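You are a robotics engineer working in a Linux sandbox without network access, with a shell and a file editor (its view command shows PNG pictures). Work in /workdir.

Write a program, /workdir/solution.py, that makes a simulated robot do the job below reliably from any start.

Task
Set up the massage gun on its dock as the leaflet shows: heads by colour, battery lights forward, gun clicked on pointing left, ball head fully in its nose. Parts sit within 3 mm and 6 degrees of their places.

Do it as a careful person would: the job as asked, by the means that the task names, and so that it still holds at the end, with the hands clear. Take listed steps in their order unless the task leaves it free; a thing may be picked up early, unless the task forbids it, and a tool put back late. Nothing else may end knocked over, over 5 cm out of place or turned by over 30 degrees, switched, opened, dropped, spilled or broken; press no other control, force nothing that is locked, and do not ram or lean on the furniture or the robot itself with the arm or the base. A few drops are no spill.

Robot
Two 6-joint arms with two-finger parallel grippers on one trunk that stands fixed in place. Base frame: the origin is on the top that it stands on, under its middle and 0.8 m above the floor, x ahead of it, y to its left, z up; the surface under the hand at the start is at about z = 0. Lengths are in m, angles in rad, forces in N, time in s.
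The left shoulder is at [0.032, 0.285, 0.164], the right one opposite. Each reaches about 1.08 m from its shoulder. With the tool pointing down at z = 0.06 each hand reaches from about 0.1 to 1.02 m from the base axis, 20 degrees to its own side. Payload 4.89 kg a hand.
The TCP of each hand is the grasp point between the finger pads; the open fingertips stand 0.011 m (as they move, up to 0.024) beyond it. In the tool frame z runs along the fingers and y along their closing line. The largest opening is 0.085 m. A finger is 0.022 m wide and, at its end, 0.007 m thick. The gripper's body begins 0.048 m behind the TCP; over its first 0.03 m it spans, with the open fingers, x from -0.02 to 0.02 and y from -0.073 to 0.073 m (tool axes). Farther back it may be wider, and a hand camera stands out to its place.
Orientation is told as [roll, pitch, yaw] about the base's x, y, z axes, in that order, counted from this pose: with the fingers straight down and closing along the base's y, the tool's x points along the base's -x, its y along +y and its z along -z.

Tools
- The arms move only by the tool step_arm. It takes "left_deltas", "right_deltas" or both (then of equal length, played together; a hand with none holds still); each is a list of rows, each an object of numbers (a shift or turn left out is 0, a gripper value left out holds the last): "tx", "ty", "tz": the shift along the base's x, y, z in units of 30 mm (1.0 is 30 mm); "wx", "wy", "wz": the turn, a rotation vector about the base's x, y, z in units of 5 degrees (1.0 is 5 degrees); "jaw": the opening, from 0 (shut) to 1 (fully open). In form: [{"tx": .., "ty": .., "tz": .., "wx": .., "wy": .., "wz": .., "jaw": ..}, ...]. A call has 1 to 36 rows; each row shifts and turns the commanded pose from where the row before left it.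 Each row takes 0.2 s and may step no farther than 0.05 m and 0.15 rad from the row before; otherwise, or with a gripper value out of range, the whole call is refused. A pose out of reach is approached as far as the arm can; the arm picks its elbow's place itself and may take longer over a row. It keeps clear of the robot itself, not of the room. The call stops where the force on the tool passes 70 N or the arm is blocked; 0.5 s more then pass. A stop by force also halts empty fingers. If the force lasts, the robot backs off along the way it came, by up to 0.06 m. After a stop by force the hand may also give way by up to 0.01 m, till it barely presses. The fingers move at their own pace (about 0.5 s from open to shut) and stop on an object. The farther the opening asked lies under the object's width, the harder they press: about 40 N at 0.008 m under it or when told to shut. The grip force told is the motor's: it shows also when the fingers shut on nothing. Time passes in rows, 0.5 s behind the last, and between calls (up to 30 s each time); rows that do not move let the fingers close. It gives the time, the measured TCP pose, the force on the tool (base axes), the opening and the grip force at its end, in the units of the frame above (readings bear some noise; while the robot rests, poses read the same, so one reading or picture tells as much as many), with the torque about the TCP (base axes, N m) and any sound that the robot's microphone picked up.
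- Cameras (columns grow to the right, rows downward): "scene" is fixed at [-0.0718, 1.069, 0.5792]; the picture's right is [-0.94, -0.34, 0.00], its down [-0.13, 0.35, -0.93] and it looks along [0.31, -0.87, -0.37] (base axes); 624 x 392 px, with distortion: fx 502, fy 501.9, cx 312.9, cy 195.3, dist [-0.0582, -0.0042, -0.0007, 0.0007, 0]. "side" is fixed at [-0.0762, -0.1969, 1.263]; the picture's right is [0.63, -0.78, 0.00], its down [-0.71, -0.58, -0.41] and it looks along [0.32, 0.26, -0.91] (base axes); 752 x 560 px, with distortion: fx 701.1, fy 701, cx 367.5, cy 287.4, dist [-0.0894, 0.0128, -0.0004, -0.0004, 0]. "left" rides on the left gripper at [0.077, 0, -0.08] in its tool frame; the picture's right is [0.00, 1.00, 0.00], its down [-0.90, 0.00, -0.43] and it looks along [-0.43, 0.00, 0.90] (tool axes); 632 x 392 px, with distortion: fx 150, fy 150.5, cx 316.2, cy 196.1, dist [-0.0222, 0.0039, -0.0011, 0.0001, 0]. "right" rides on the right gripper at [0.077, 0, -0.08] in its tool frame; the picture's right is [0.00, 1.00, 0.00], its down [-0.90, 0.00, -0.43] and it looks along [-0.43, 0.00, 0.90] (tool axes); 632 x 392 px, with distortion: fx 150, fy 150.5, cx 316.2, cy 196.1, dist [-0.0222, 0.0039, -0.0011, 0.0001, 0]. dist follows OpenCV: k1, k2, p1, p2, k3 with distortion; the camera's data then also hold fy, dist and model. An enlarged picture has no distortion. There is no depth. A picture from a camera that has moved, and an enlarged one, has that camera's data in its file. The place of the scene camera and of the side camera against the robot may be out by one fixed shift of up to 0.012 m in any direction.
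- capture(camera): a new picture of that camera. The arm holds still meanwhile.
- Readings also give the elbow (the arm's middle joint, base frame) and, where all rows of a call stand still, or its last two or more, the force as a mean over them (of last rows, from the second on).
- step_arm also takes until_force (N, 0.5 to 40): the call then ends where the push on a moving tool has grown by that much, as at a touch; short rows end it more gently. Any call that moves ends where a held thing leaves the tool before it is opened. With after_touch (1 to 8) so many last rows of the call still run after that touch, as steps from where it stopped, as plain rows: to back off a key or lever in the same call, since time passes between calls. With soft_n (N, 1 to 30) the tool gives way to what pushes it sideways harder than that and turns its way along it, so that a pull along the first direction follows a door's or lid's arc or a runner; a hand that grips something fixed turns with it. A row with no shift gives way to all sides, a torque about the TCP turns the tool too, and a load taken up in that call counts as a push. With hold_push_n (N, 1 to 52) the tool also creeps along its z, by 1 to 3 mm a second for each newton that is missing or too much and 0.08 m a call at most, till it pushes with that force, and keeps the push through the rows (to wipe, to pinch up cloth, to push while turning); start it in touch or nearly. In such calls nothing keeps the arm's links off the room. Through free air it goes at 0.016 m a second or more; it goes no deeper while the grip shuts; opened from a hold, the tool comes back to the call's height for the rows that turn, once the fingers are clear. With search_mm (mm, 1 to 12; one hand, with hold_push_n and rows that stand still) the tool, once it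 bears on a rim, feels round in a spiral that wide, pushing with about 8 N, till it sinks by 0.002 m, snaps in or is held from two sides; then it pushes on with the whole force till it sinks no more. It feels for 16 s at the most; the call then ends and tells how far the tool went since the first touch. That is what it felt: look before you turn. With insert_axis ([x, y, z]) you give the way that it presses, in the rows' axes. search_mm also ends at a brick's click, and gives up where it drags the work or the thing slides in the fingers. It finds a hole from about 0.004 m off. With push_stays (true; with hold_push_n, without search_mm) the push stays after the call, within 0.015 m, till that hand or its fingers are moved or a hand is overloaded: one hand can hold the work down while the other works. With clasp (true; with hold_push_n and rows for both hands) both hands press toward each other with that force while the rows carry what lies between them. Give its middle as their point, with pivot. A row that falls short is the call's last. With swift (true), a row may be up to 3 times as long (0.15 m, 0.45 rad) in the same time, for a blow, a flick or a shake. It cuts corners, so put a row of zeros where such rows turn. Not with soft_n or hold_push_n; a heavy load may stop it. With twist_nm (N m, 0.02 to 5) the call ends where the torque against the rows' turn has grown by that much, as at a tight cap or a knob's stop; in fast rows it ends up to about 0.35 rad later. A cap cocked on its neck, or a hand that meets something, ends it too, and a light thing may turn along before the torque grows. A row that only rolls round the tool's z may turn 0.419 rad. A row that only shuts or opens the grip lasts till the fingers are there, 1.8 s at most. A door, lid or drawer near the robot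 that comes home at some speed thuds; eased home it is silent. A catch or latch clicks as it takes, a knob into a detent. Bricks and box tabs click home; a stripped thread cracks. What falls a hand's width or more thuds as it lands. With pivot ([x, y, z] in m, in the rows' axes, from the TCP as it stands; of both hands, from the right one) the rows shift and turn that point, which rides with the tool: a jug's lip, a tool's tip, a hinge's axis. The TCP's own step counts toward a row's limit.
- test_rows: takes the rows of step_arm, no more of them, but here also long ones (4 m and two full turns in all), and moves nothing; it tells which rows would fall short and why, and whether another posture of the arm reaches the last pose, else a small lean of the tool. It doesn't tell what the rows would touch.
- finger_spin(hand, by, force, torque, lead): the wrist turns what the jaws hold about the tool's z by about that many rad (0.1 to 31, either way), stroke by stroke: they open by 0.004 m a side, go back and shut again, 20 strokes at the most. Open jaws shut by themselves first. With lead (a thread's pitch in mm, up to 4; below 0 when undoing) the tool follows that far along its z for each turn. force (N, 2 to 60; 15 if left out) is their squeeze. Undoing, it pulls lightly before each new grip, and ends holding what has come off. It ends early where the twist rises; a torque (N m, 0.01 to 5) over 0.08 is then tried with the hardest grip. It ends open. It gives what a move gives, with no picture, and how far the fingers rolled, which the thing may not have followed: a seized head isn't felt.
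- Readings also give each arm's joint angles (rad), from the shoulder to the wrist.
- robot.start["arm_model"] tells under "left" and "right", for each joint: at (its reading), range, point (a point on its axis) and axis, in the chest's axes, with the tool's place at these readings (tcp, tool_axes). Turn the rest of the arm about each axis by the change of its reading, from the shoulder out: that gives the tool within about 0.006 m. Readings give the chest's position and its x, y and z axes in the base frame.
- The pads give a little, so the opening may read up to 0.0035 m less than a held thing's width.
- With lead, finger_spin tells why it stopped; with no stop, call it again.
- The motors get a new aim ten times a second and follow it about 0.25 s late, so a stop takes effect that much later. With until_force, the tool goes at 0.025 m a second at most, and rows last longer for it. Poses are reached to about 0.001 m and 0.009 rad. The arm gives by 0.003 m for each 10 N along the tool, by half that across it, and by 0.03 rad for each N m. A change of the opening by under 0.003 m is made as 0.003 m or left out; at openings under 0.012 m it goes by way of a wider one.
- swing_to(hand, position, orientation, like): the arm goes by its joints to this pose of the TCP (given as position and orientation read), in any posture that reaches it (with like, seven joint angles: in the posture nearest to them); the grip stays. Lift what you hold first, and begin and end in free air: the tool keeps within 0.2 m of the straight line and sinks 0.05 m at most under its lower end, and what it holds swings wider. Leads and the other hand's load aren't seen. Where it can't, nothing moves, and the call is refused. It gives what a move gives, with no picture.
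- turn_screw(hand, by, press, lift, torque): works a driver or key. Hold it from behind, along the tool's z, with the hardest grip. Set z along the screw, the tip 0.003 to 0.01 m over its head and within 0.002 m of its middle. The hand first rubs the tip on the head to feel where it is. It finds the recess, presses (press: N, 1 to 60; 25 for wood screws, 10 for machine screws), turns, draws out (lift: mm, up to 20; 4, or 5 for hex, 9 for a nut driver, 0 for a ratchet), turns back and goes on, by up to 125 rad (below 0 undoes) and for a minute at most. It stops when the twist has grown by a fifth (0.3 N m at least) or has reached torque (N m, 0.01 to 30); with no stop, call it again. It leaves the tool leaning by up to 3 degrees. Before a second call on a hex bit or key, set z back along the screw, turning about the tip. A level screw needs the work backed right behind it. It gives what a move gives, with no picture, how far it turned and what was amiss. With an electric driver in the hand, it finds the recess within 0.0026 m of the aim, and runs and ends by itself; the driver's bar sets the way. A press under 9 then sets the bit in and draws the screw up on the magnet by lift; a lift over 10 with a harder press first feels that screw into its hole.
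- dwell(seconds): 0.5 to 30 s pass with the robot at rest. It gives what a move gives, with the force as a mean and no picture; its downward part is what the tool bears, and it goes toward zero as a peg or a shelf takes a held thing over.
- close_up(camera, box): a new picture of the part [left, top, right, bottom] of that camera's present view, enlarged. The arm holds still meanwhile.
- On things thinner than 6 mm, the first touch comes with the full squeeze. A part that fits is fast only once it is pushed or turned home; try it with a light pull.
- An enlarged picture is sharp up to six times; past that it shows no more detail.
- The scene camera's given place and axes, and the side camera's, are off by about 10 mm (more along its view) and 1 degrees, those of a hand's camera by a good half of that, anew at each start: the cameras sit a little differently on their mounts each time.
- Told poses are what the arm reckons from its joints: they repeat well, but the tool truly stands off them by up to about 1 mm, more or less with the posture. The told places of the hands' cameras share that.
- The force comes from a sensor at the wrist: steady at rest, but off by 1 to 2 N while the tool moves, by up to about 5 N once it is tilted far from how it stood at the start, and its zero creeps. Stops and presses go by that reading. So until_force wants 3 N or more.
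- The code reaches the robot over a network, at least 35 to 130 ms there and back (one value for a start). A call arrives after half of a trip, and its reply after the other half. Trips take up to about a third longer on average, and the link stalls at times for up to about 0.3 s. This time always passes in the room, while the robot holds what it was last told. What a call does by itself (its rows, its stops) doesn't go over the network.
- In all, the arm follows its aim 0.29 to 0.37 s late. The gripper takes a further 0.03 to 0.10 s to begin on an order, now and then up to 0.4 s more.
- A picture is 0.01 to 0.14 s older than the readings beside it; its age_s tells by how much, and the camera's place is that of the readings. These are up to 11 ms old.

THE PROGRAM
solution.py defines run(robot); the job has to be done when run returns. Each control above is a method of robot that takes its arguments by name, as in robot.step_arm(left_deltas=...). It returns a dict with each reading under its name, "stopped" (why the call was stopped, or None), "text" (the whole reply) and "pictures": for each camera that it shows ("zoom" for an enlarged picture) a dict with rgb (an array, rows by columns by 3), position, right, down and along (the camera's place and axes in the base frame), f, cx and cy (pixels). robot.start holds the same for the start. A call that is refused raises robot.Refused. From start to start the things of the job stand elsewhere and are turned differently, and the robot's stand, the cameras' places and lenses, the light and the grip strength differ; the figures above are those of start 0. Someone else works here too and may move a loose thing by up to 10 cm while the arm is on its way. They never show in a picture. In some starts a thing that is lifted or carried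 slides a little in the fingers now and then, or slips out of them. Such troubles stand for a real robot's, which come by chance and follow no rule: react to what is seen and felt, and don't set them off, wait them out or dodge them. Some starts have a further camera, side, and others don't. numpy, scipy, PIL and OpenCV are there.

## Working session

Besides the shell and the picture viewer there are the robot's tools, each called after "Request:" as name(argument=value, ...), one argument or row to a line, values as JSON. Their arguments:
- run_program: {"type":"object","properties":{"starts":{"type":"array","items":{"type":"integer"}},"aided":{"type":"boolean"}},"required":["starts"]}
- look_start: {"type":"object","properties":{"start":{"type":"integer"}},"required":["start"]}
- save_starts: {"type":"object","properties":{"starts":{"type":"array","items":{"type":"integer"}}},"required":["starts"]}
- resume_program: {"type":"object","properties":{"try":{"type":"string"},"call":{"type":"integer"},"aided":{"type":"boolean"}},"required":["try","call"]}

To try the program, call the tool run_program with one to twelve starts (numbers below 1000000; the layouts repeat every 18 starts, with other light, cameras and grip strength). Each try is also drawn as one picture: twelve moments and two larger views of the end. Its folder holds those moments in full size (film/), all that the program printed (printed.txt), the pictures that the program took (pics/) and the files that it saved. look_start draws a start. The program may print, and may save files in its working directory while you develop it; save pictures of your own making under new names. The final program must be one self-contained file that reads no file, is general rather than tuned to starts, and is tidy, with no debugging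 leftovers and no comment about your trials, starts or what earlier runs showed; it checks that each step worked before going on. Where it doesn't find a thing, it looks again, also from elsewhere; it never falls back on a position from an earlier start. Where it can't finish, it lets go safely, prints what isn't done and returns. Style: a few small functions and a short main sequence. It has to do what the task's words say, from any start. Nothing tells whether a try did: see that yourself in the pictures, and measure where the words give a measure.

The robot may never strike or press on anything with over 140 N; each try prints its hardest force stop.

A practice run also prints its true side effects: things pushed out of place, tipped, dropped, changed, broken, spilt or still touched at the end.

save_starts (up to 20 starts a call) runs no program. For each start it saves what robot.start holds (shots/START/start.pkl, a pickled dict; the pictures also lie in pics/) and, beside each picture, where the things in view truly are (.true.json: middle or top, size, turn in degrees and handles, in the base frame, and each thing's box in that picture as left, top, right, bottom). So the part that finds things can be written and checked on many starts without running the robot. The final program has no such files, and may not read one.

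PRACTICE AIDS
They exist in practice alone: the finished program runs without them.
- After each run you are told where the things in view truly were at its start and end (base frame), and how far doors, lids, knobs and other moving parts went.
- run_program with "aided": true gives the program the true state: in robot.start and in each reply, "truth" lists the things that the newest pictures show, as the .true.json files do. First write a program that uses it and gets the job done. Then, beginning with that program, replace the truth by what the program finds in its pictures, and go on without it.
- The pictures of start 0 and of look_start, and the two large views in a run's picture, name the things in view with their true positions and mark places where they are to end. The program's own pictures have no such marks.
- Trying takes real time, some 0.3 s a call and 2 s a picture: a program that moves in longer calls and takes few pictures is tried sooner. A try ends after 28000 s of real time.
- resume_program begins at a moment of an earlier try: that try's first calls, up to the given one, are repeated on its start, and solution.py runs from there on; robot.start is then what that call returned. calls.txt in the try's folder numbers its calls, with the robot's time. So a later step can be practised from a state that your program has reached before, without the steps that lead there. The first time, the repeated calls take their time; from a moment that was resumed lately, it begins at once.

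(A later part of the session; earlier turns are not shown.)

View /tmp/g.png

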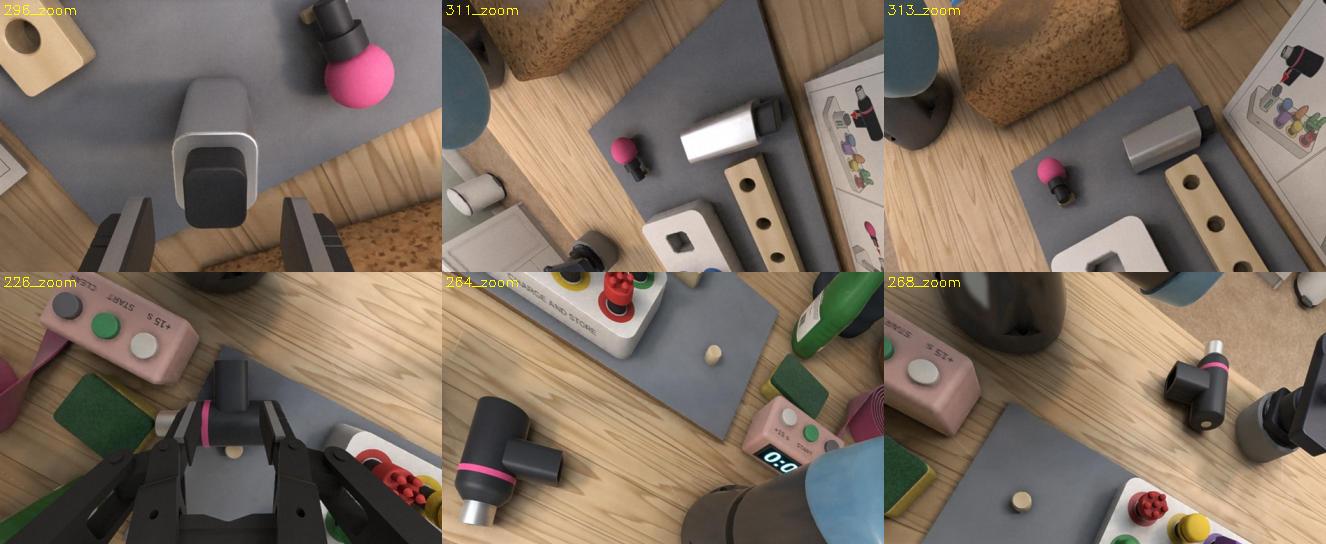

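```bash
cd /workdir; wc -l src/*.py; cat src/a_base.py src/b_things.py
```

```text
  141 src/a_base.py
   89 src/b_things.py
  195 src/c_see.py
  143 src/d_find.py
  124 src/e_reach.py
  104 src/f_plan.py
  140 src/g_hand.py
  163 src/h_bench.py
  222 src/i_job.py
 1321 total
"""Sets up the massage gun on its dock: six heads by colour, battery, gun, ball head.

The hand cameras are calibrated on the dock. Every part is found by fitting its outline to
pictures, carried with a grasp that is clear at both ends, and checked where it was put.
Poses are 4x4 matrices in the base frame and lengths are metres; shape tables are millimetres.
"""
import collections
import contextlib
import functools
import itertools

import cv2
import numpy as np
from scipy import ndimage
from scipy.spatial import ConvexHull
from scipy.spatial.transform import Rotation

MM = 0.001
UP = np.array([0.0, 0.0, 1.0])
RAYS = Rotation.random(60, random_state=0).apply(UP)


class Trouble(Exception):
    """A step did not work out."""


# ---------------------------------------------------------------- poses

def pose(position=(0, 0, 0), axes=np.eye(3)):
    position, axes = np.asarray(position, float), np.asarray(axes, float)
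    out = np.zeros(np.broadcast_shapes(position.shape[:-1], axes.shape[:-2]) + (4, 4))
    out[..., :3, :3], out[..., :3, 3], out[..., 3, 3] = axes, position, 1
    return out


def spin(axis, degrees):
    """The turn(s) about the x, y or z axis."""
    vector = np.multiply.outer(np.radians(degrees), np.eye(3)['xyz'.index(axis)])
    return pose(axes=Rotation.from_rotvec(vector).as_matrix())


def nudge(step):
    """The pose(s) for a shift followed by a rotation vector."""
    step = np.asarray(step, float)
    return pose(step[..., :3], Rotation.from_rotvec(step[..., 3:]).as_matrix())


def shifted(poses, shift):
    return pose(shift) @ poses


def carry(poses, points):
    return points @ np.swapaxes(poses[..., :3, :3], -1, -2) + poses[..., None, :3, 3]


def inverse(poses):
    return np.linalg.inv(poses)


def about(frame, steps):
    """The motion(s) given by a shift and a turn in a frame's own axes."""
    return frame @ nudge(steps) @ inverse(frame)


def length(vectors):
    return np.linalg.norm(vectors, axis=-1)


def unit(vectors):
    return vectors / np.maximum(length(vectors), 1e-9)[..., None]


def angle(a, b):
    return np.degrees(np.arccos(np.clip(np.sum(unit(a) * unit(b), -1), -1, 1)))


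def apart(a, b):
    """Distance and angle in degrees between poses."""
    trace = np.sum(a[..., :3, :3] * b[..., :3, :3], (-1, -2))
    return length(a[..., :3, 3] - b[..., :3, 3]), np.degrees(np.arccos(np.clip((trace - 1) / 2, -1, 1)))


def heading(poses):
    return np.degrees(np.arctan2(poses[..., 1, 0], poses[..., 0, 0]))


def level(place, height):
    return shifted(spin('z', heading(place)), [*place[:2, 3], height])


def ramp(value, low, high):
    return np.clip((value - low) / (high - low), 0, 1)


# ---------------------------------------------------------------- shapes

class Solid:
    """A convex piece of one colour."""

    def __init__(self, colour, corners):
        hull = ConvexHull(corners)
        self.colour = colour
        self.corners = hull.points[hull.vertices]
        self.planes = np.unique(hull.equations.round(6), axis=0)
        self.low, self.high = self.corners.min(0), self.corners.max(0)
        self.middle = (self.low + self.high) / 2
        self.rough = self.corners[np.unique((RAYS @ self.corners.T).argmax(1))]

    def distance(self, points):
        return (points @ self.planes[:, :3].T + self.planes[:, 3]).max(-1)

    def hides(self, eye, points):
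        """Whether the solid lies between the eye and each of the points."""
        start = self.planes[:, :3] @ eye + self.planes[:, 3] + 0.15 * MM
        rate = (points - eye) @ self.planes[:, :3].T + 1e-12
        enter = np.where(rate < 0, -start / rate, 0).max(-1)
        leave = np.where(rate > 0, -start / rate, 1).min(-1)
        return np.maximum(enter, 0) < np.minimum(leave, 1)


def loft(colour, sections, at=(0, 0, 0), turn=np.eye(4), steps=7):
    """A solid through sections (z, radius) or (z, corner radius, half x, half y)."""
    arc = np.linspace(0, np.pi / 2, steps)
    corners = []
    for z, radius, *half in sections:
        quarter = np.subtract(half or [radius, radius], radius) + radius * np.c_[np.cos(arc), np.sin(arc)]
        corners += [np.c_[quarter * signs, np.full(steps, z)] for signs in itertools.product((1, -1), repeat=2)]
    return Solid(colour, (carry(turn, np.vstack(corners)) + at) * MM)


def block(xs, ys, zs, colour=None):
    return Solid(colour, np.array(list(itertools.product(xs, ys, zs))) * MM)


def prism(profile, half_width):
    return Solid(None, np.array([(x, y, z) for x, z in profile for y in (-half_width, half_width)]) * MM)


def dome(z, radius, first=0, height=None):
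    return [(z + (height or radius) * np.sin(a), radius * np.cos(a)) for a in np.radians(np.arange(first, 91, 15))]

# ---------------------------------------------------------------- the things of the job

class Thing:
    """A rigid thing. Its first solid is the one to look for; it enters its seat along its own -z.

    holds: where the fingers may close on it, the best first; fold: how many turns about z look alike;
    seat: its place on its base, kept as seen from the dock; depth: how far it goes in there.
    """

    def __init__(self, name, solids, holds=(), fold=1, base=None, seat=np.eye(4), depth=0):
        self.name, self.solids, self.holds, self.fold = name, solids, holds, fold
        self.base, self.seat, self.depth = base, base.seat @ seat if base else seat, depth * MM
        self.corners = np.vstack([solid.corners for solid in solids])
        self.middle = (self.corners.min(0) + self.corners.max(0)) / 2
        self.radius = length(self.corners - self.middle).max()
        self.alike = spin('z', np.arange(fold) * 360 / fold)

    def centre(self, places):
        return carry(places, self.middle[None])[..., 0, :]


def hold(z, width, turn=0, x=0, y=0, rise=0):
    """A pose whose y axis is a line along which the fingers may close, and the width there."""
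    return pose(MM * np.array([x, y, z])) @ spin('z', turn - 90) @ spin('x', rise), width * MM


ROUND = 24
BOARD_TOP, DOCK_TOP = 9 * MM, 43 * MM
SOCKETS = {'green': (29, -102), 'orange': (29, -45), 'blue': (29, 12),
           'red': (-29, -102), 'yellow': (-29, -45), 'purple': (-29, 12)}
BOARD = Thing('board', [block((-135, 135), (-300, 300), (-9, 0), 'grey'), block((57, 93), (-165, 165), (0, 22), 'wood'),
                        loft('wood', [(0, 10.5), (15, 10.5)], (-30, -232, 0)), block((-81, -59), (202, 208), (0, 10), 'wood')])
DOCK = Thing('dock', [loft('white', [(-34, 16, 62, 135), (0, 16, 62, 135)])] +
             [loft(colour, [(0, 21.35), (0.2, 21.35)], (x, y, 0), steps=9) for colour, (x, y) in SOCKETS.items()])
STEM = [loft('black', [(18, 11.5), (30, 11.5)]), loft('black', [(0, 6.8), (1.2, 8), (18, 8)])]
SIDEWAYS = spin('y', -90)


def head(name, solids, holds, fold):
    seat = shifted(spin('z', -90), np.r_[SOCKETS[solids[0].colour], -18] * MM)
    tall = max(solid.high[2] for solid in solids) / MM
    holds += [hold(z, width, turn) for z, width in ((24, 23), (6, 16)) for turn in {ROUND: [0], 5: [0, 18], 2: [0, 90]}[fold]]
    holds += [hold(tall / 2, tall, rise=90)]
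    return Thing(name + ' head', solids + STEM, holds, fold, DOCK, seat, 18)


HEADS = [
    head('fork', [loft('green', [(30.3, 3, 18, 5.7), (33.3, 6, 21, 8.7), (39, 6, 21, 8.7), (42, 3, 18, 5.7)])] +
         [loft('green', [(37, 8)] + dome(59, 8), (x, 0, 0)) for x in (-13, 13)], [hold(40, 17, 90), hold(40, 42)], 2),
    head('bullet', [loft('orange', [(30, 12.5)] + dome(38, 12.9, height=30))], [hold(38, 25.5)], ROUND),
    head('flat', [loft('blue', [(30, 11.5), (36, 17), (46.5, 17), (48, 15.5)])], [hold(40, 34)], ROUND),
    head('spiked', [loft('red', [(30, 12), (34, 16), (45.5, 16), (47, 14.5)])] +
         [loft('spike', [(47, 3.6), (51, 3.6), (55, 0.3)], spin('z', turn)[:3, 0] * -out, steps=4)
          for turn, out in [(0, 0)] + [(72 * k, 11) for k in range(5)]], [hold(39, 32, turn) for turn in (0, 12, 24)], 5),
    head('cushion', [loft('yellow', [(30, 12), (34, 17), (49, 17), (52, 15), (56, 0.5)])], [hold(41, 34)], ROUND),
    head('wedge', [loft('purple', [(30, 1.5, 14.5, 9.1), (32, 3, 16, 10.6), (64, 2.4, 16, 3.2), (66, 0.8, 14.5, 1.7)])],
         [hold(41, 32), hold(30, 23, 90)], 2)]
WEDGE = HEADS[-1]
BATTERY = Thing('battery', [loft('black', [(82, 5.5, 11.5, 13.5), (100, 5.5, 11.5, 13.5)]),
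                            loft('silver', [(0, 9, 18, 20), (82, 9, 18, 20)])],
                [hold(z, width, turn) for z in (68, 52) for width, turn in ((36, 0), (40, 90))],
                1, DOCK, shifted(spin('z', -90), [0, 88 * MM, -28 * MM]), 28)
LIGHTS = MM * np.array([(x, -20.3, z) for x in (-1, 0, 1) for z in range(53, 74)])
GUN = Thing('gun', [loft('pink', [(22, 24.2), (28, 24.2)], (0, 0, 64), SIDEWAYS),
                    loft('black', [(-51.2, 20), (-47.2, 23.8), (22, 23.8)], (0, 0, 64), SIDEWAYS),
                    loft('black', [(28, 23.8), (41.5, 23.8), (53.7, 15)], (0, 0, 64), SIDEWAYS),
                    loft('silver', [(53.7, 13.6), (76.3, 13.6)], (0, 0, 64), SIDEWAYS),
                    loft('black', [(0, 8, 17.5, 19.8), (50, 8, 17.5, 19.8)])],
            [hold(64, 47.6, 90)] + [hold(z, 35, y=y) for y in (-8, 0, 8) for z in (15, 21)] +
            [hold(64, width, 90, x, rise=90) for x, width in ((-33, 47.6), (35, 47.6), (41, 47.6), (-66, 27))],
            1, BATTERY, pose([0, 0, 82 * MM]), 18)
BALL = Thing('ball head', [loft('pink', dome(46, 18.1, -60))] + STEM,
             [hold(46, 36, turn) for turn in range(45, 136, 15)] + [hold(6, 16, 90)],
             ROUND, GUN, shifted(SIDEWAYS, [-58.3 * MM, 0, 64 * MM]), 18)
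BALL.alike = BALL.alike[:1]  # It hangs straightest in the nose when it stays the same way up.
PARTS = HEADS + [BATTERY, GUN, BALL]

# Round the board the bench is cluttered: the hands keep out of these spaces, given from the board's middle.
KEEP_OUT = [block((-400, 500), (-900, 900), (-60, -9)),
            prism([(158, -9), (310, 260), (400, 260), (400, -9)], 235),
            block((360, 500), (-900, 900), (0, 800)), block((-40, 500), (-900, 900), (770, 800)),
            block((-140, 140), (360, 560), (-9, 70)), block((160, 360), (300, 560), (-9, 70)),
            block((-130, -45), (-480, -320), (-9, 55)), block((-45, 60), (-430, -325), (-9, 26)),
            block((65, 175), (-400, -330), (-9, 220)), block((185, 360), (-490, -335), (-9, 325)),
            block((-140, 360), (-700, -430), (-9, 80))]
UNSEEN = block((-200, 200), (-400, 400), (0, 105))
MAST = prism([(-200, 0), (55, 0), (55, 200), (-30, 900), (-200, 900)], 50)
```

```bash
cd /workdir; cat src/e_reach.py src/f_plan.py
```

```text
# ---------------------------------------------------------------- reach and clearance

DOWN = np.diag([-1.0, 1.0, -1.0, 1.0])
SHOULDER = np.array([0.06, 0.42, 0.164])
FOREHAND = 0.242  # From the middle of the wrist to the TCP.
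OUTERMOST = 0.9  # At a greater bearing the low housing of the shoulder swings over the board.
LENS = pose([0.077, 0, -0.08], [[0, -0.903, -0.43], [1, 0, 0], [0, -0.43, 0.903]])
ROOMY = 0.025


def fingertip(opening):
    """How far the fingertips stand beyond the TCP."""
    return 23.5 * MM - 13 * MM * (np.asarray(opening) / 0.085) ** 2.6


def gripper(opening, width=None):
    """Spheres (x, y, z, radius) that cover the gripper while it moves between two openings, in the tool frame."""
    pad, tip = opening / 2 / MM, fingertip(width or opening) / MM
    groups = [((-7.2, 0, 7.2), (pad + 3.8,), (tip - 3.8, tip - 10), 4), ((-4, 4), (pad + 7.5,), tip - np.r_[15:40:8], 7.5),
              ((0,), (pad + 21,), (tip - 52,), 14), ((-9, 9), (pad + 11,), (tip - 52,), 10),
              ((-5, 5), (pad + 8, pad + 31), (tip - 68,), 15),
              ((0,), (10, 32, 54), (-69,), 21), ((55, 82), (4,), (-101,), 24), ((-37,), (10,), (-97, -112), 21)]
    return MM * np.array([(x, y * sign, z, radius) for xs, ys, zs, radius in groups
                          for x, y, z, sign in itertools.product(xs, ys, zs, (1, -1))])


def posture(side, tools):
    """For tool poses: spheres along the arm, its bearing, the last joint's angle and the margin of reach."""
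    mirror = np.array([1, side, 1])
    across, ahead = tools[..., :3, 0] * mirror, tools[..., :3, 2] * mirror
    wrist = tools[..., :3, 3] * mirror - FOREHAND * ahead - SHOULDER
    span = length(wrist[..., :2])
    bearing = np.arctan2(wrist[..., 1], wrist[..., 0]) + np.arcsin(0.134 / np.maximum(span, 0.134))
    outward = np.stack([np.cos(bearing), np.sin(bearing), 0 * bearing], -1)
    inward = np.cross(outward, UP)
    link = unit(np.cross(inward, ahead))
    second = wrist - 0.1 * link
    first = second - 0.134 * inward
    out, reach = np.sum(first * outward, -1), length(first)
    lift = np.arctan2(first[..., 2], out) + np.arccos(np.clip((0.425 ** 2 + reach ** 2 - 0.392 ** 2) / (0.85 * reach), -1, 1))
    elbow = 0.425 * (np.cos(lift)[..., None] * outward + np.sin(lift)[..., None] * UP)
    roll = np.arctan2(np.sum(np.cross(link, across) * ahead, -1), -np.sum(link * across, -1))
    links = [(0.138 * inward, elbow + 0.138 * inward, 0.06), (elbow, first, 0.052), (first, second, 0.05),
             (second - 0.015 * link, wrist, 0.047), (wrist - 0.015 * ahead, wrist + 0.125 * ahead, 0.043)]
    spheres = np.stack([np.insert((a + (b - a) * share + SHOULDER) * mirror, 3, radius, -1)
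                        for a, b, radius in links for share in np.linspace(0, 1, 5)], -2)
    margins = [span - 0.17, out - 0.06, reach - 0.17, 0.812 - reach, 0.15 * (3 - abs(roll)), -0.25 - ahead[..., 2],
               0.5 * (OUTERMOST - bearing)]
    return spheres, bearing, roll, np.min(margins, 0)


def wrist_frame(side, tools):
    """For tool poses, the frame in the wrist that the last joint does not turn."""
    return tools @ pose(-FOREHAND * UP) @ spin('z', side * np.degrees(posture(side, tools)[2]))


def placed(poses, spheres):
    centres = carry(poses, spheres[..., :3])
    return np.concatenate([centres, np.broadcast_to(spheres[..., 3:], centres.shape[:-1] + (1,))], -1)


def clearance(spheres, obstacles):
    """The least gap, up to ROOMY, between each set of spheres and the (solid, pose) obstacles."""
    gaps = np.full(spheres.shape[:-2], ROOMY)
    lows, highs = (spheres[..., :3] - spheres[..., 3:]).min(-2), (spheres[..., :3] + spheres[..., 3:]).max(-2)
    for solid, place in obstacles:
        corners = carry(place, solid.corners)
        near = np.maximum(lows - corners.max(0), corners.min(0) - highs).max(-1) < gaps
        local, radii = (spheres[near][..., :3] - place[:3, 3]) @ place[:3, :3], spheres[near][..., 3]
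        each = np.maximum(local - solid.high, solid.low - local).max(-1) - radii
        close = each < gaps[near][:, None]
        each[close] = solid.distance(local[close]) - radii[close]
        gaps[near] = np.minimum(gaps[near], each.min(-1))
    return gaps


def parking(side):
    return shifted(DOWN, [0.46, 0.63 * side, 0.41])


def hub(side, height):
    """A point where the hand can take almost any attitude."""
    return np.array([0.38, 0.1 * side, height])


@functools.cache
def fixtures(side):
    """The mast and the other arm at its parking place, as obstacles."""
    spheres = np.vstack([posture(-side, parking(-side))[0], placed(parking(-side), gripper(0.085))])
    rays = unit(np.array([ray for ray in itertools.product((-1, 0, 1), repeat=3) if any(ray)]))
    skins = spheres[:, None, :3] + (spheres[:, None, 3:] + 0.045) * rays
    return [(solid, pose()) for solid in [MAST] + [Solid(None, np.vstack(skin)) for skin in np.split(skins, [5, 15])]]


def leeway(side, tools, spheres, obstacles):
    """The clearance of the arm and of spheres that ride with the tool; below zero, too, where a pose is out of reach."""
    arm, _, _, margin = posture(side, tools)
    spheres = np.concatenate([arm, placed(tools, spheres)], -2)
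    upper_arm = length(spheres[:, 12::2, None, :3] - arm[:, None, :5, :3]) - spheres[:, 12::2, None, 3]
    gaps = np.minimum(margin, upper_arm.min((1, 2)) - 0.085) / 2
    within = gaps > 0
    for group in np.split(spheres[within], [1, 10, 25], 1)[1:]:
        gaps[within] = np.minimum(gaps[within], clearance(group, obstacles + fixtures(side)))
    return gaps


def upright(lean, yaw):
    """The tool pointing down, turned by yaw degrees and then leant by a level rotation vector."""
    return pose(axes=Rotation.from_rotvec(lean).as_matrix()) @ spin('z', yaw) @ DOWN


def sweep(side, start, end, stride=0.035):
    """Tool poses on the straight way from start to end, turning the way round that the wrist allows."""
    ends = np.stack([start, end])
    leans = unit(np.cross(-UP, ends[:, :3, 2])) * np.radians(angle(-UP, ends[:, :3, 2]))[:, None]
    yaws = heading(inverse(upright(leans, 0) @ DOWN) @ ends @ DOWN)
    _, bearing, roll, _ = posture(side, ends)
    yaws[1] += 360 * np.round((side * np.degrees(np.diff(roll + bearing)[0]) - np.diff(yaws)[0]) / 360)
    turn = np.radians(abs(yaws[1] - yaws[0])) + length(leans[1] - leans[0])
    share = np.linspace(0, 1, 2 + int(max(apart(start, end)[0] / stride, turn / 0.13)))[1:]
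    mix = np.c_[1 - share, share]
    return shifted(upright(mix @ leans, mix @ yaws), mix @ ends[:, :3, 3])



# ---------------------------------------------------------------- planning

GAP = 4 * MM
BACK = pose([0, 0, -0.06])
Move = collections.namedtuple('Move', 'cost hand start grasp width goal')


@functools.cache
def grips(thing):
    """The tool poses, in a thing's frame, in which the fingers can take it; their widths and their costs."""
    rows, own = [], [(solid, pose()) for solid in thing.solids]
    ranks = list(dict.fromkeys(width for _, width in thing.holds))
    pitch, flip, depth = np.array(list(itertools.product(range(0, 360, 15), (0, 180), (3, 8, 14, 20)))).T
    for line, width in thing.holds:
        tools = line @ spin('y', pitch) @ DOWN @ spin('z', flip) @ pose(np.outer(depth * MM - fingertip(width), UP))
        free = clearance(placed(tools, gripper(width)), own) > -MM
        for back in (0, 0.015, 0.03):
            free &= clearance(placed(tools @ pose(-back * UP), gripper(width + 2 * GAP)), own) > 3 * MM
        costs = abs(depth - 12) / 4 + tools[:, 2, 0] + ranks.index(width) + abs(line[0, 3]) / 0.01
        rows.append((tools[free], np.full(free.sum(), width), costs[free]))
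    return [np.concatenate(column) for column in zip(*rows)]


@functools.cache
def bulk(thing):
    """Spheres that fill a thing."""
    axes = [np.arange(-thing.radius, thing.radius, thing.radius / 6) + middle for middle in thing.middle]
    points = np.array(list(itertools.product(*axes)))
    depths = -np.min([solid.distance(points) for solid in thing.solids], 0)
    corners = np.vstack([solid.rough[::2] for solid in thing.solids])
    return np.vstack([np.c_[points, depths][depths > 2 * MM], np.insert(corners, 3, 0, 1)])


def effort(hand, tools, widths, obstacles, wanted=True):
    """How awkward it is to take or leave something at each tool pose, more so after mishaps; infinite if impossible."""
    leans = angle(tools[..., :3, 2], -UP)
    gaps = np.where(wanted & (leans < 64), ROOMY, 0.0)
    ways = tools, tools @ pose(-0.025 * UP), tools @ BACK, shifted(tools, 0.03 * UP)
    for width, way in itertools.product(np.unique(widths), ways):
        left = (gaps > MM) & (widths == width)
        gaps[left] = np.minimum(gaps[left], leeway(hand.side, way[left], gripper(width + 2 * GAP, width), obstacles))
    rolls = posture(hand.side, tools)[2]
    ill_luck = sum((off < 0.03) * ramp(turned, 60, 0) for off, turned in (apart(tools, tool) for tool in hand.mishaps))
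    return np.where(gaps > MM, leans / 15 + 7 * ramp(gaps, 0.012, 0) ** 2 + 0.2 * abs(rolls) + ill_luck, np.inf)


def rests(bench, thing):
    """Poses in which a thing can be left on a free part of the board, the roomiest first."""
    rolls = {BALL: [0], GUN: [90, -90], BATTERY: [0, 90, 180, 270], WEDGE: [0, 90]}.get(thing, [90])
    attitudes = [SIDEWAYS @ spin('z', roll) for roll in rolls] + [pose()] * (thing in (BATTERY, GUN))
    turns = np.concatenate(spin('z', np.arange(0, 360, 30))[:, None] @ attitudes)
    turns = shifted(turns, np.c_[-thing.centre(turns)[:, :2], -carry(turns, thing.corners)[..., 2].min(1)])
    spots = MM * np.array([(x, y, 0) for x in (-70, -25, 20, 70) for y in (-240, -205, 205, 240)])
    places = bench.places[BOARD] @ np.concatenate(pose(spots)[:, None] @ turns)
    standing = [item for item in bench.obstacles(thing) if item[0] not in (BOARD.solids[0], KEEP_OUT[0])]
    gaps = clearance(placed(places, bulk(thing)), standing)
    unsteady = (thing is GUN) * places[:, 2, 2]
    order = np.argsort(unsteady - gaps + 0.01 * DICE.random(len(gaps)))
    return places[order][gaps[order] > 0.01]


def transfers(bench, thing, starts, goals):
    """For each goal, the least awkward move to it from one of the starts."""
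    (grasps, widths, costs), obstacles, moves = grips(thing), bench.obstacles(thing), []
    for hand in bench.hands:
        picks = effort(hand, starts[:, None] @ grasps, widths, obstacles) + costs + (hand is not bench.hand)
        totals = picks.min(0) + effort(hand, goals[:, None] @ grasps, widths, obstacles, np.isfinite(picks.min(0)))
        moves.append([Move(total[grip], hand, starts[picks[:, grip].argmin()], grasps[grip], widths[grip], goal)
                      for goal, total, grip in zip(goals, totals, totals.argmin(1))])
    return [cheapest(pair) for pair in zip(*moves)]


def cheapest(moves):
    return min(moves, key=lambda move: move.cost, default=Move(np.inf, *[None] * 5))


def plan(bench, thing):
    """The next move of a part: into its seat, or to a rest from where that goes much more easily."""
    starts, seats = bench.places[thing] @ thing.alike, bench.seat(thing) @ thing.alike
    best = cheapest(transfers(bench, thing, starts, seats))
    places = rests(bench, thing) if best.cost > 20 else []
    for first in range(0, len(places), 60):
        there, on = (transfers(bench, thing, ends, places[first:first + 60]) for ends in (starts, seats))
        best = cheapest([best] + [a._replace(cost=a.cost + b.cost) for a, b in zip(there, on)])
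        if best.cost < 26 + first / 10:
            break
    return best



def way_round(bench, part):
    """For a part that has no plan: a thing to move away, the part itself or a neighbour of it or its seat, and the move."""
    seats, ends = bench.seat(part) @ part.alike, part.centre(np.array([bench.places[part], bench.seat(part)]))
    gaps = {other: length(other.centre(bench.places[other]) - ends).min() - other.radius for other in bench.loose()}
    seat_free = cheapest(transfers(bench, part, seats, seats[:1])).cost < np.inf
    for thing in sorted(gaps, key=lambda other: -1 if other is part else gaps[other])[not seat_free:4]:
        places = rests(bench, thing)
        places = places[length(thing.centre(places)[:, None] - ends).min(1) > 0.12][:120]
        if gaps[thing] < 0.08 and len(places):
            move = cheapest(transfers(bench, thing, bench.places[thing] @ thing.alike, places))
            if move.cost < np.inf:
                return thing, move
    raise Trouble(f'the fingers cannot get at the {part.name}')
```

```bash
cd /workdir; cat src/g_hand.py src/h_bench.py
```

```text
# ---------------------------------------------------------------- moving

class Hand:
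    """One arm with its gripper and its camera."""

    def __init__(self, robot, name):
        self.robot, self.name, self.side = robot, name, 1 if name == 'left' else -1
        self.reply, self.camera = robot.start, Camera()
        self.load, self.clicked, self.mishaps = np.zeros((0, 4)), False, []

    def read(self, key):
        return self.reply[f'{self.name}_{key}']

    @property
    def pose(self):
        return self.bent(pose(self.read('position'), Rotation.from_euler('xyz', self.read('orientation')).as_matrix()) @ DOWN)

    @property
    def spheres(self):
        return np.vstack([gripper(self.read('width')), self.load])

    def bent(self, tools, way=1):
        """Where the tool truly is when the arm reckons it at these poses; with a way of -1, the reverse."""
        return about(wrist_frame(self.side, tools), way * self.camera.bend) @ tools

    def call(self, control, **arguments):
        try:
            reply = control(**arguments)
        except self.robot.Refused as refusal:
            raise Trouble(f'the robot refused: {refusal}') from refusal
        self.clicked |= any(sound in str(reply.get('heard')) for sound in ('snap', 'click'))
        return reply

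    def send(self, rows, **options):
        """Plays rows, and tells whether something stopped the hand."""
        for first in range(0, len(rows), 36):
            self.reply = self.call(self.robot.step_arm, **{f'{self.name}_deltas': rows[first:first + 36]}, **options)
            if self.reply['stopped']:
                return True
        return False

    def rows(self, poses):
        poses = self.bent(np.concatenate([[self.pose], poses]), -1)
        turns = Rotation.from_matrix(poses[1:, :3, :3] @ poses[:-1, :3, :3].swapaxes(1, 2)).as_rotvec()
        steps = np.c_[np.diff(poses[:, :3, 3], axis=0) / 0.03, np.degrees(turns) / 5]
        return [dict(zip(('tx', 'ty', 'tz', 'wx', 'wy', 'wz'), step)) for step in steps.tolist()]

    def route(self, stops, stride=0.035):
        """The poses of the straight ways through the stops, with a halt at each."""
        ways = [sweep(self.side, a, b, stride) for a, b in zip([self.pose] + stops, stops)]
        return np.concatenate([np.concatenate([way, way[-1:]]) for way in ways])

    def go(self, *stops, within=2 * MM):
        """Moves through free air, and makes sure of having arrived. Where it meets something it goes a little way back."""
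        for way in (list(stops), [stops[-1]], [stops[-1]]):
            route = self.route(way)
            if self.send(self.rows(route)):
                why, passed = self.reply['stopped'], route[:apart(route, self.pose)[0].argmin()]
                if len(passed) and 'left the tool' not in why:
                    self.send(self.rows(self.route(list(passed[:-4:-1]))))
                raise Trouble(f'the {self.name} hand was stopped: {why}')
            off, turned = apart(self.pose, stops[-1])
            if off < within and turned < 300 * within or off > 0.015:
                break
        if off > within + 2 * MM or turned > 300 * within + 1.5:
            raise Trouble(f'the {self.name} hand fell short of its aim')

    def feel(self, target, force, stride=5 * MM):
        """Moves straight on till the target or a touch, and tells how far short it ended."""
        self.send(self.rows(sweep(self.side, self.pose, target, stride)), until_force=force)
        return apart(self.pose, target)[0]

    def exits(self, end, obstacles):
        """The poses straight up, back and inward from a pose that bring the hand no closer to anything: cost, gap, pose."""
        lines, spheres = unit(np.array([UP, -end[:3, 2], hub(self.side, 0.45) - end[:3, 3]])), self.spheres
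        poses = shifted(end, lines[:, None] * np.arange(0, 0.37, 0.015)[:, None])
        gaps = np.array([leeway(self.side, line, spheres, obstacles) for line in poses])
        clear = np.minimum.accumulate(gaps, 1) > min(gaps[0, 0], 5 * MM) - 3 * MM
        lowest = (placed(poses, spheres)[..., 2] - spheres[:, 3]).min(-1)
        costs = apart(poses, end)[0] * [[1], [1.5], [2]] + ramp(lowest, 0.125, 0) / 2
        clear[1:, 0], clear[:, np.arange(25) % 3 > 0] = False, False
        return list(zip(costs[clear], gaps[clear], poses[clear]))

    def way(self, target, obstacles):
        """The stops of a clear way to the target: out into the open, across and in again; or None."""
        start, best, widest = self.pose, None, 0
        choices = itertools.product(self.exits(start, obstacles), self.exits(target, obstacles), (0, 0.3))
        for (_, gap_a, a), (_, gap_b, b), detour in sorted(choices, key=lambda c: c[0][0] + c[1][0] + c[2]):
            if min(gap_a, gap_b) > widest + 2 * MM:
                turns = sweep(self.side, a, b)[:, :3, :3]
                stops = [a] + [pose(hub(self.side, max(a[2, 3], b[2, 3])), turns[len(turns) // 2])] * bool(detour) + [b]
                crossing = np.concatenate([sweep(self.side, *leg, 0.015) for leg in itertools.pairwise(stops)])
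                gap = min(gap_a, leeway(self.side, crossing, self.spheres, obstacles).min())
                if gap > widest + 2 * MM:
                    legs = itertools.pairwise([start, *stops, target])
                    best, widest = [stop for before, stop in legs if sum(apart(before, stop)) > MM] or [target], gap
            if widest > 0.02:
                break
        return best

    def travel(self, target, obstacles):
        way = self.way(target, obstacles)
        if not way:
            raise Trouble(f'the {self.name} hand has no clear way')
        self.go(*way)

    def jaws(self, opening):
        self.send([{'jaw': float(np.clip(opening / 0.085, 0, 1))}, {}])
        return self.read('width')

    def snap(self, centre, radius):
        """An enlarged picture of what lies within the radius of a point."""
        x, y, z = carry(inverse(self.pose @ LENS), centre[None])[0]
        middle = np.array([316, 196]) + 150 * np.array([x, y]) / max(z, 0.03)
        half = np.clip(150 * radius / max(z, 0.03), 33, 196) * np.array([316 / 196, 1])
        middle = np.clip(middle, half, [632, 392] - half)
        reply = self.call(self.robot.close_up, camera=self.name, box=np.r_[middle - half, middle + half].astype(int).tolist())
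        fingers = gripper(self.read('width'))
        return View(reply['pictures']['zoom'], self.camera, wrist_frame(self.side, self.pose), centre,
                    placed(self.pose, fingers[fingers[:, 2] > -0.09]))

    def look(self, centre, radius, distance, slant, bearing, obstacles, yaw=None):
        """Takes a picture of a place from a direction, or from as near to that direction as the arm gets."""
        grid = itertools.product((slant, 0.7 * slant, 0.3 * slant), (0, -25, 25, -50, 50), (0, 0.06), range(-180, 180, 30))
        slants, turns, extra, yaws = np.array(list(grid)).T
        tools = upright(np.radians(slants)[:, None] * spin('z', bearing + turns)[:, :3, 1], yaws)
        tools = shifted(tools, centre - (distance + extra)[:, None] * tools[:, :3, 2] - (tools @ LENS)[:, :3, 3])
        twist = abs(posture(self.side, tools)[2] - posture(self.side, self.pose)[2]) if yaw is None \
            else -8 * np.cos(np.radians(yaws - yaw))
        cost = angle(tools[:, :3, 2], tools[0, :3, 2]) + 100 * extra + 3 * twist
        free = leeway(self.side, tools, self.spheres, obstacles) > 0.02
        for tool in tools[free][np.argsort(cost[free])][:20]:
            if way := self.way(tool, obstacles):
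                with contextlib.suppress(Trouble):
                    self.go(*way, within=0.01)
                    return [self.snap(centre, radius)]
                break
        return []


# ---------------------------------------------------------------- keeping track

STATIONS = [(0, 30, -120, -110), (0, 30, -20, 0), (0, 0, 0, 110),
            (0.23, 35, 180, 180), (0.23, 35, 90, 180), (0.23, 35, 0, 0), (0.23, 35, -100, 0)]
HAUNTS = MM * np.array([(x, y, 40) for x in (0, -170, 120) for y in (0, -200, 200, -380, 380)])
SPACE = MM * np.mgrid[-280:190:7, -480:480:7, -4:185:7].reshape(3, -1).T


class Bench:
    """The two hands, and where the things were last seen. One hand works while the other is parked."""

    def __init__(self, robot):
        self.hands = [Hand(robot, 'left'), Hand(robot, 'right')]
        self.hand, self.places, self.traces = self.hands[0], {}, {}
        self.seated, self.lost, self.clicked = set(), set(), False

    def solids(self, *without):
        return [(solid, place) for thing, place in self.places.items() if thing not in without for solid in thing.solids]

    def obstacles(self, *without):
        return self.solids(*without) + [(solid, self.places[BOARD]) for solid in KEEP_OUT]

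    def wary(self):
        """The obstacles for a hand that looks about, and can't be sure where the loose parts are."""
        return self.obstacles() + [(UNSEEN, self.places[BOARD])]

    def seat(self, part):
        return self.places[DOCK] @ part.seat

    def use(self, hand):
        if hand is not self.hand:
            self.hand.travel(parking(self.hand.side), self.wary())
        self.hand = hand
        return hand

    def note(self, thing, place):
        """Records where a thing is; the seated parts go along with the dock."""
        motion = place @ inverse(self.places[thing])
        for rider in {thing} | (self.seated if thing is DOCK else set()):
            self.places[rider] = motion @ self.places[rider]

    def forget(self, part):
        if part in self.places:
            self.traces[part] = carry(self.places.pop(part), part.solids[0].middle[None])
        self.seated.discard(part)

    def confirm(self, thing, views, spread, held=()):
        """Whether the views show a thing close to where it should be; if so its place is refined."""
        fit = Fit(thing, self.places[thing], views, self.solids(thing) + list(held), spread)
        if fit.share > 0.45 and fit.matched > 40:
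            self.note(thing, fit.place)
            return True
        return False

    def loose(self):
        return [part for part in PARTS if part in self.places and part not in self.seated]

    def review(self, parts, views):
        """Forgets those of the parts that the views show to be gone, and tells whether there were any."""
        fits = {part: Fit(part, self.places[part], views, self.solids(part), play(2, 3), reaches=(3, 1)) for part in parts}
        gone = [part for part, fit in fits.items() if fit.share < 0.3 and fit.visible > 3 * part.radius / MM]
        for part in gone:
            self.forget(part)
        return bool(gone)

    def identify(self, views):
        """Finds in the views what it can of the parts whose places aren't known."""
        for part in (part for part in PARTS if part not in self.places):
            points = carry(self.places[BOARD], SPACE)
            points = points[clearance(np.insert(points, 3, 0, 1)[:, None], self.solids()) > 4 * MM]
            fit = find(part, views, points, self.solids(), self.traces.get(part, []))
            if fit and fit.merit > 0.5:
                self.places[part] = fit.place
                self.lost.discard(part)

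    def look_round(self, centre, radius, bearings, slant=35):
        """Views of a place from several sides."""
        if centre[1] * self.hand.side < -0.15:
            self.use(self.hands[int(centre[1] < 0)])
        return [view for bearing in bearings
                for view in self.hand.look(centre, radius, 0.17 + radius, slant, bearing, self.wary())]

    def search(self, wanted):
        """Looks for a part where it was last, then farther and farther away; others that have moved turn up on the way."""
        haunts = carry(self.places[BOARD], HAUNTS)
        near = self.traces.get(wanted, haunts)[0]
        for centre in [np.r_[near[:2], 0.05], *haunts[np.argsort(length(haunts - near))]]:
            if views := self.look_round(centre, 0.16, (180, 90, 0, -90)):
                self.review(self.loose(), views)
                self.identify(views)
            if wanted in self.places:
                return
        self.lost.add(wanted)
        raise Trouble(f'the {wanted.name} is nowhere to be seen')

    def follow_dock(self, views, held=()):
        """Refines the dock's place, finding it anew if it has been moved."""
        if not self.confirm(DOCK, views, play((4, 4, 0.3), (0.05, 0.05, 2)), held):
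            x, y = self.places[DOCK][:2, 3, None] + np.arange(-0.12, 0.12, 0.012)
            fit = find_level(DOCK, self.look_round(self.places[DOCK][:3, 3], 0.2, (180, 0)), DOCK_TOP, x, y, range(-40, 41, 10))
            if fit.share > 0.5:
                self.note(DOCK, fit.place)
            raise Trouble('the dock was not seen where it had been')

    def nose(self):
        """The ball head's seat in the gun as the gun was last seen."""
        return self.places[GUN] @ inverse(GUN.seat) @ BALL.seat

    def is_home(self, part):
        """Whether a part was last seen in its seat, into which it can't sink. The gun stands proud till it has clicked."""
        if part not in self.places or part.base not in self.places:
            return False
        if part is BALL and (inverse(self.nose()) @ self.places[part])[2, 3] > 1.6 * MM:
            return False
        place, seats = self.places[part], self.seat(part) @ part.alike
        x, y, z = part.centre(place) - part.centre(seats[0])
        turn = np.min(abs((heading(inverse(seats) @ place) + 180) % 360 - 180)) if part.fold != ROUND else 0
        return length([x, y, max(z, z / 3)]) < (4.5 if part is GUN else 2.8) * MM \
            and angle(place[:3, 2], seats[0, :3, 2]) < 6.6 and turn < 4.2


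def find_board(bench):
    """Raises both hands, and finds the dock and the board from above."""
    left, right = bench.hands
    right.go(shifted(right.pose, UP * max(0.38 - right.pose[2, 3], 0)), parking(right.side))
    left.go(shifted(left.pose, UP * max(0.38 - left.pose[2, 3], 0)))
    for y in (0, 0.2, -0.15):
        left.go(shifted(DOWN, [0.38, y, 0.38]))
        view, around = left.snap(np.array([0.32, y, 0]), 0.3), np.arange(-0.18, 0.18, 0.012)
        dock = find_level(DOCK, [view], DOCK_TOP, 0.3 + around, y + 1.5 * around, range(-40, 41, 10))
        if dock.share < 0.7 or dock.matched < 600:
            continue
        balance(left.camera, {view: dock.place})
        rough = find_level(BOARD, [view], BOARD_TOP, dock.place[0, 3] + around, dock.place[1, 3] + around, range(-16, 17, 8))
        board = max((Fit(BOARD, rough.place @ pose([0, slide, 0]), [view], [], play(12, 1), reaches=(20, 12, 6, 3, 1))
                     for slide in around[::3]), key=lambda fit: fit.matched)
        if board.share > 0.45:
            bench.places.update({DOCK: level(dock.place, DOCK_TOP), BOARD: level(board.place, BOARD_TOP)})
            return
    raise Trouble('the dock and its board are nowhere to be seen')


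def survey(bench, hand):
    """Pictures the middle of the board and the hand's own end of it, and calibrates the hand's camera on the dock."""
    bench.use(hand)
    for _ in range(3):
        middle, central, outer = carry(bench.places[BOARD], 0.04 * UP[None])[0], [], []
        for out, slant, bearing, yaw in STATIONS:
            aim = middle + [0, out * hand.side, 0]
            for view in hand.look(aim, 0.15, 0.32, slant, bearing * hand.side, bench.wary(), yaw * hand.side):
                central.append(hand.snap(middle, 0.15) if out else view)
                outer += [view] * bool(out)
        dock = calibrate(hand.camera, central, bench.places[DOCK])
        if dock is not None:
            bench.places[DOCK] = dock
            board = Fit(BOARD, bench.places[BOARD], central + outer, bench.solids(BOARD), play(10, 2), reaches=(12, 6, 3, 1))
            bench.places[BOARD] = level(board.place, BOARD_TOP)
            return central + outer
        with contextlib.suppress(Trouble):
            bench.follow_dock(central[-1:])
    raise Trouble(f'the {hand.name} camera could not be calibrated')
```

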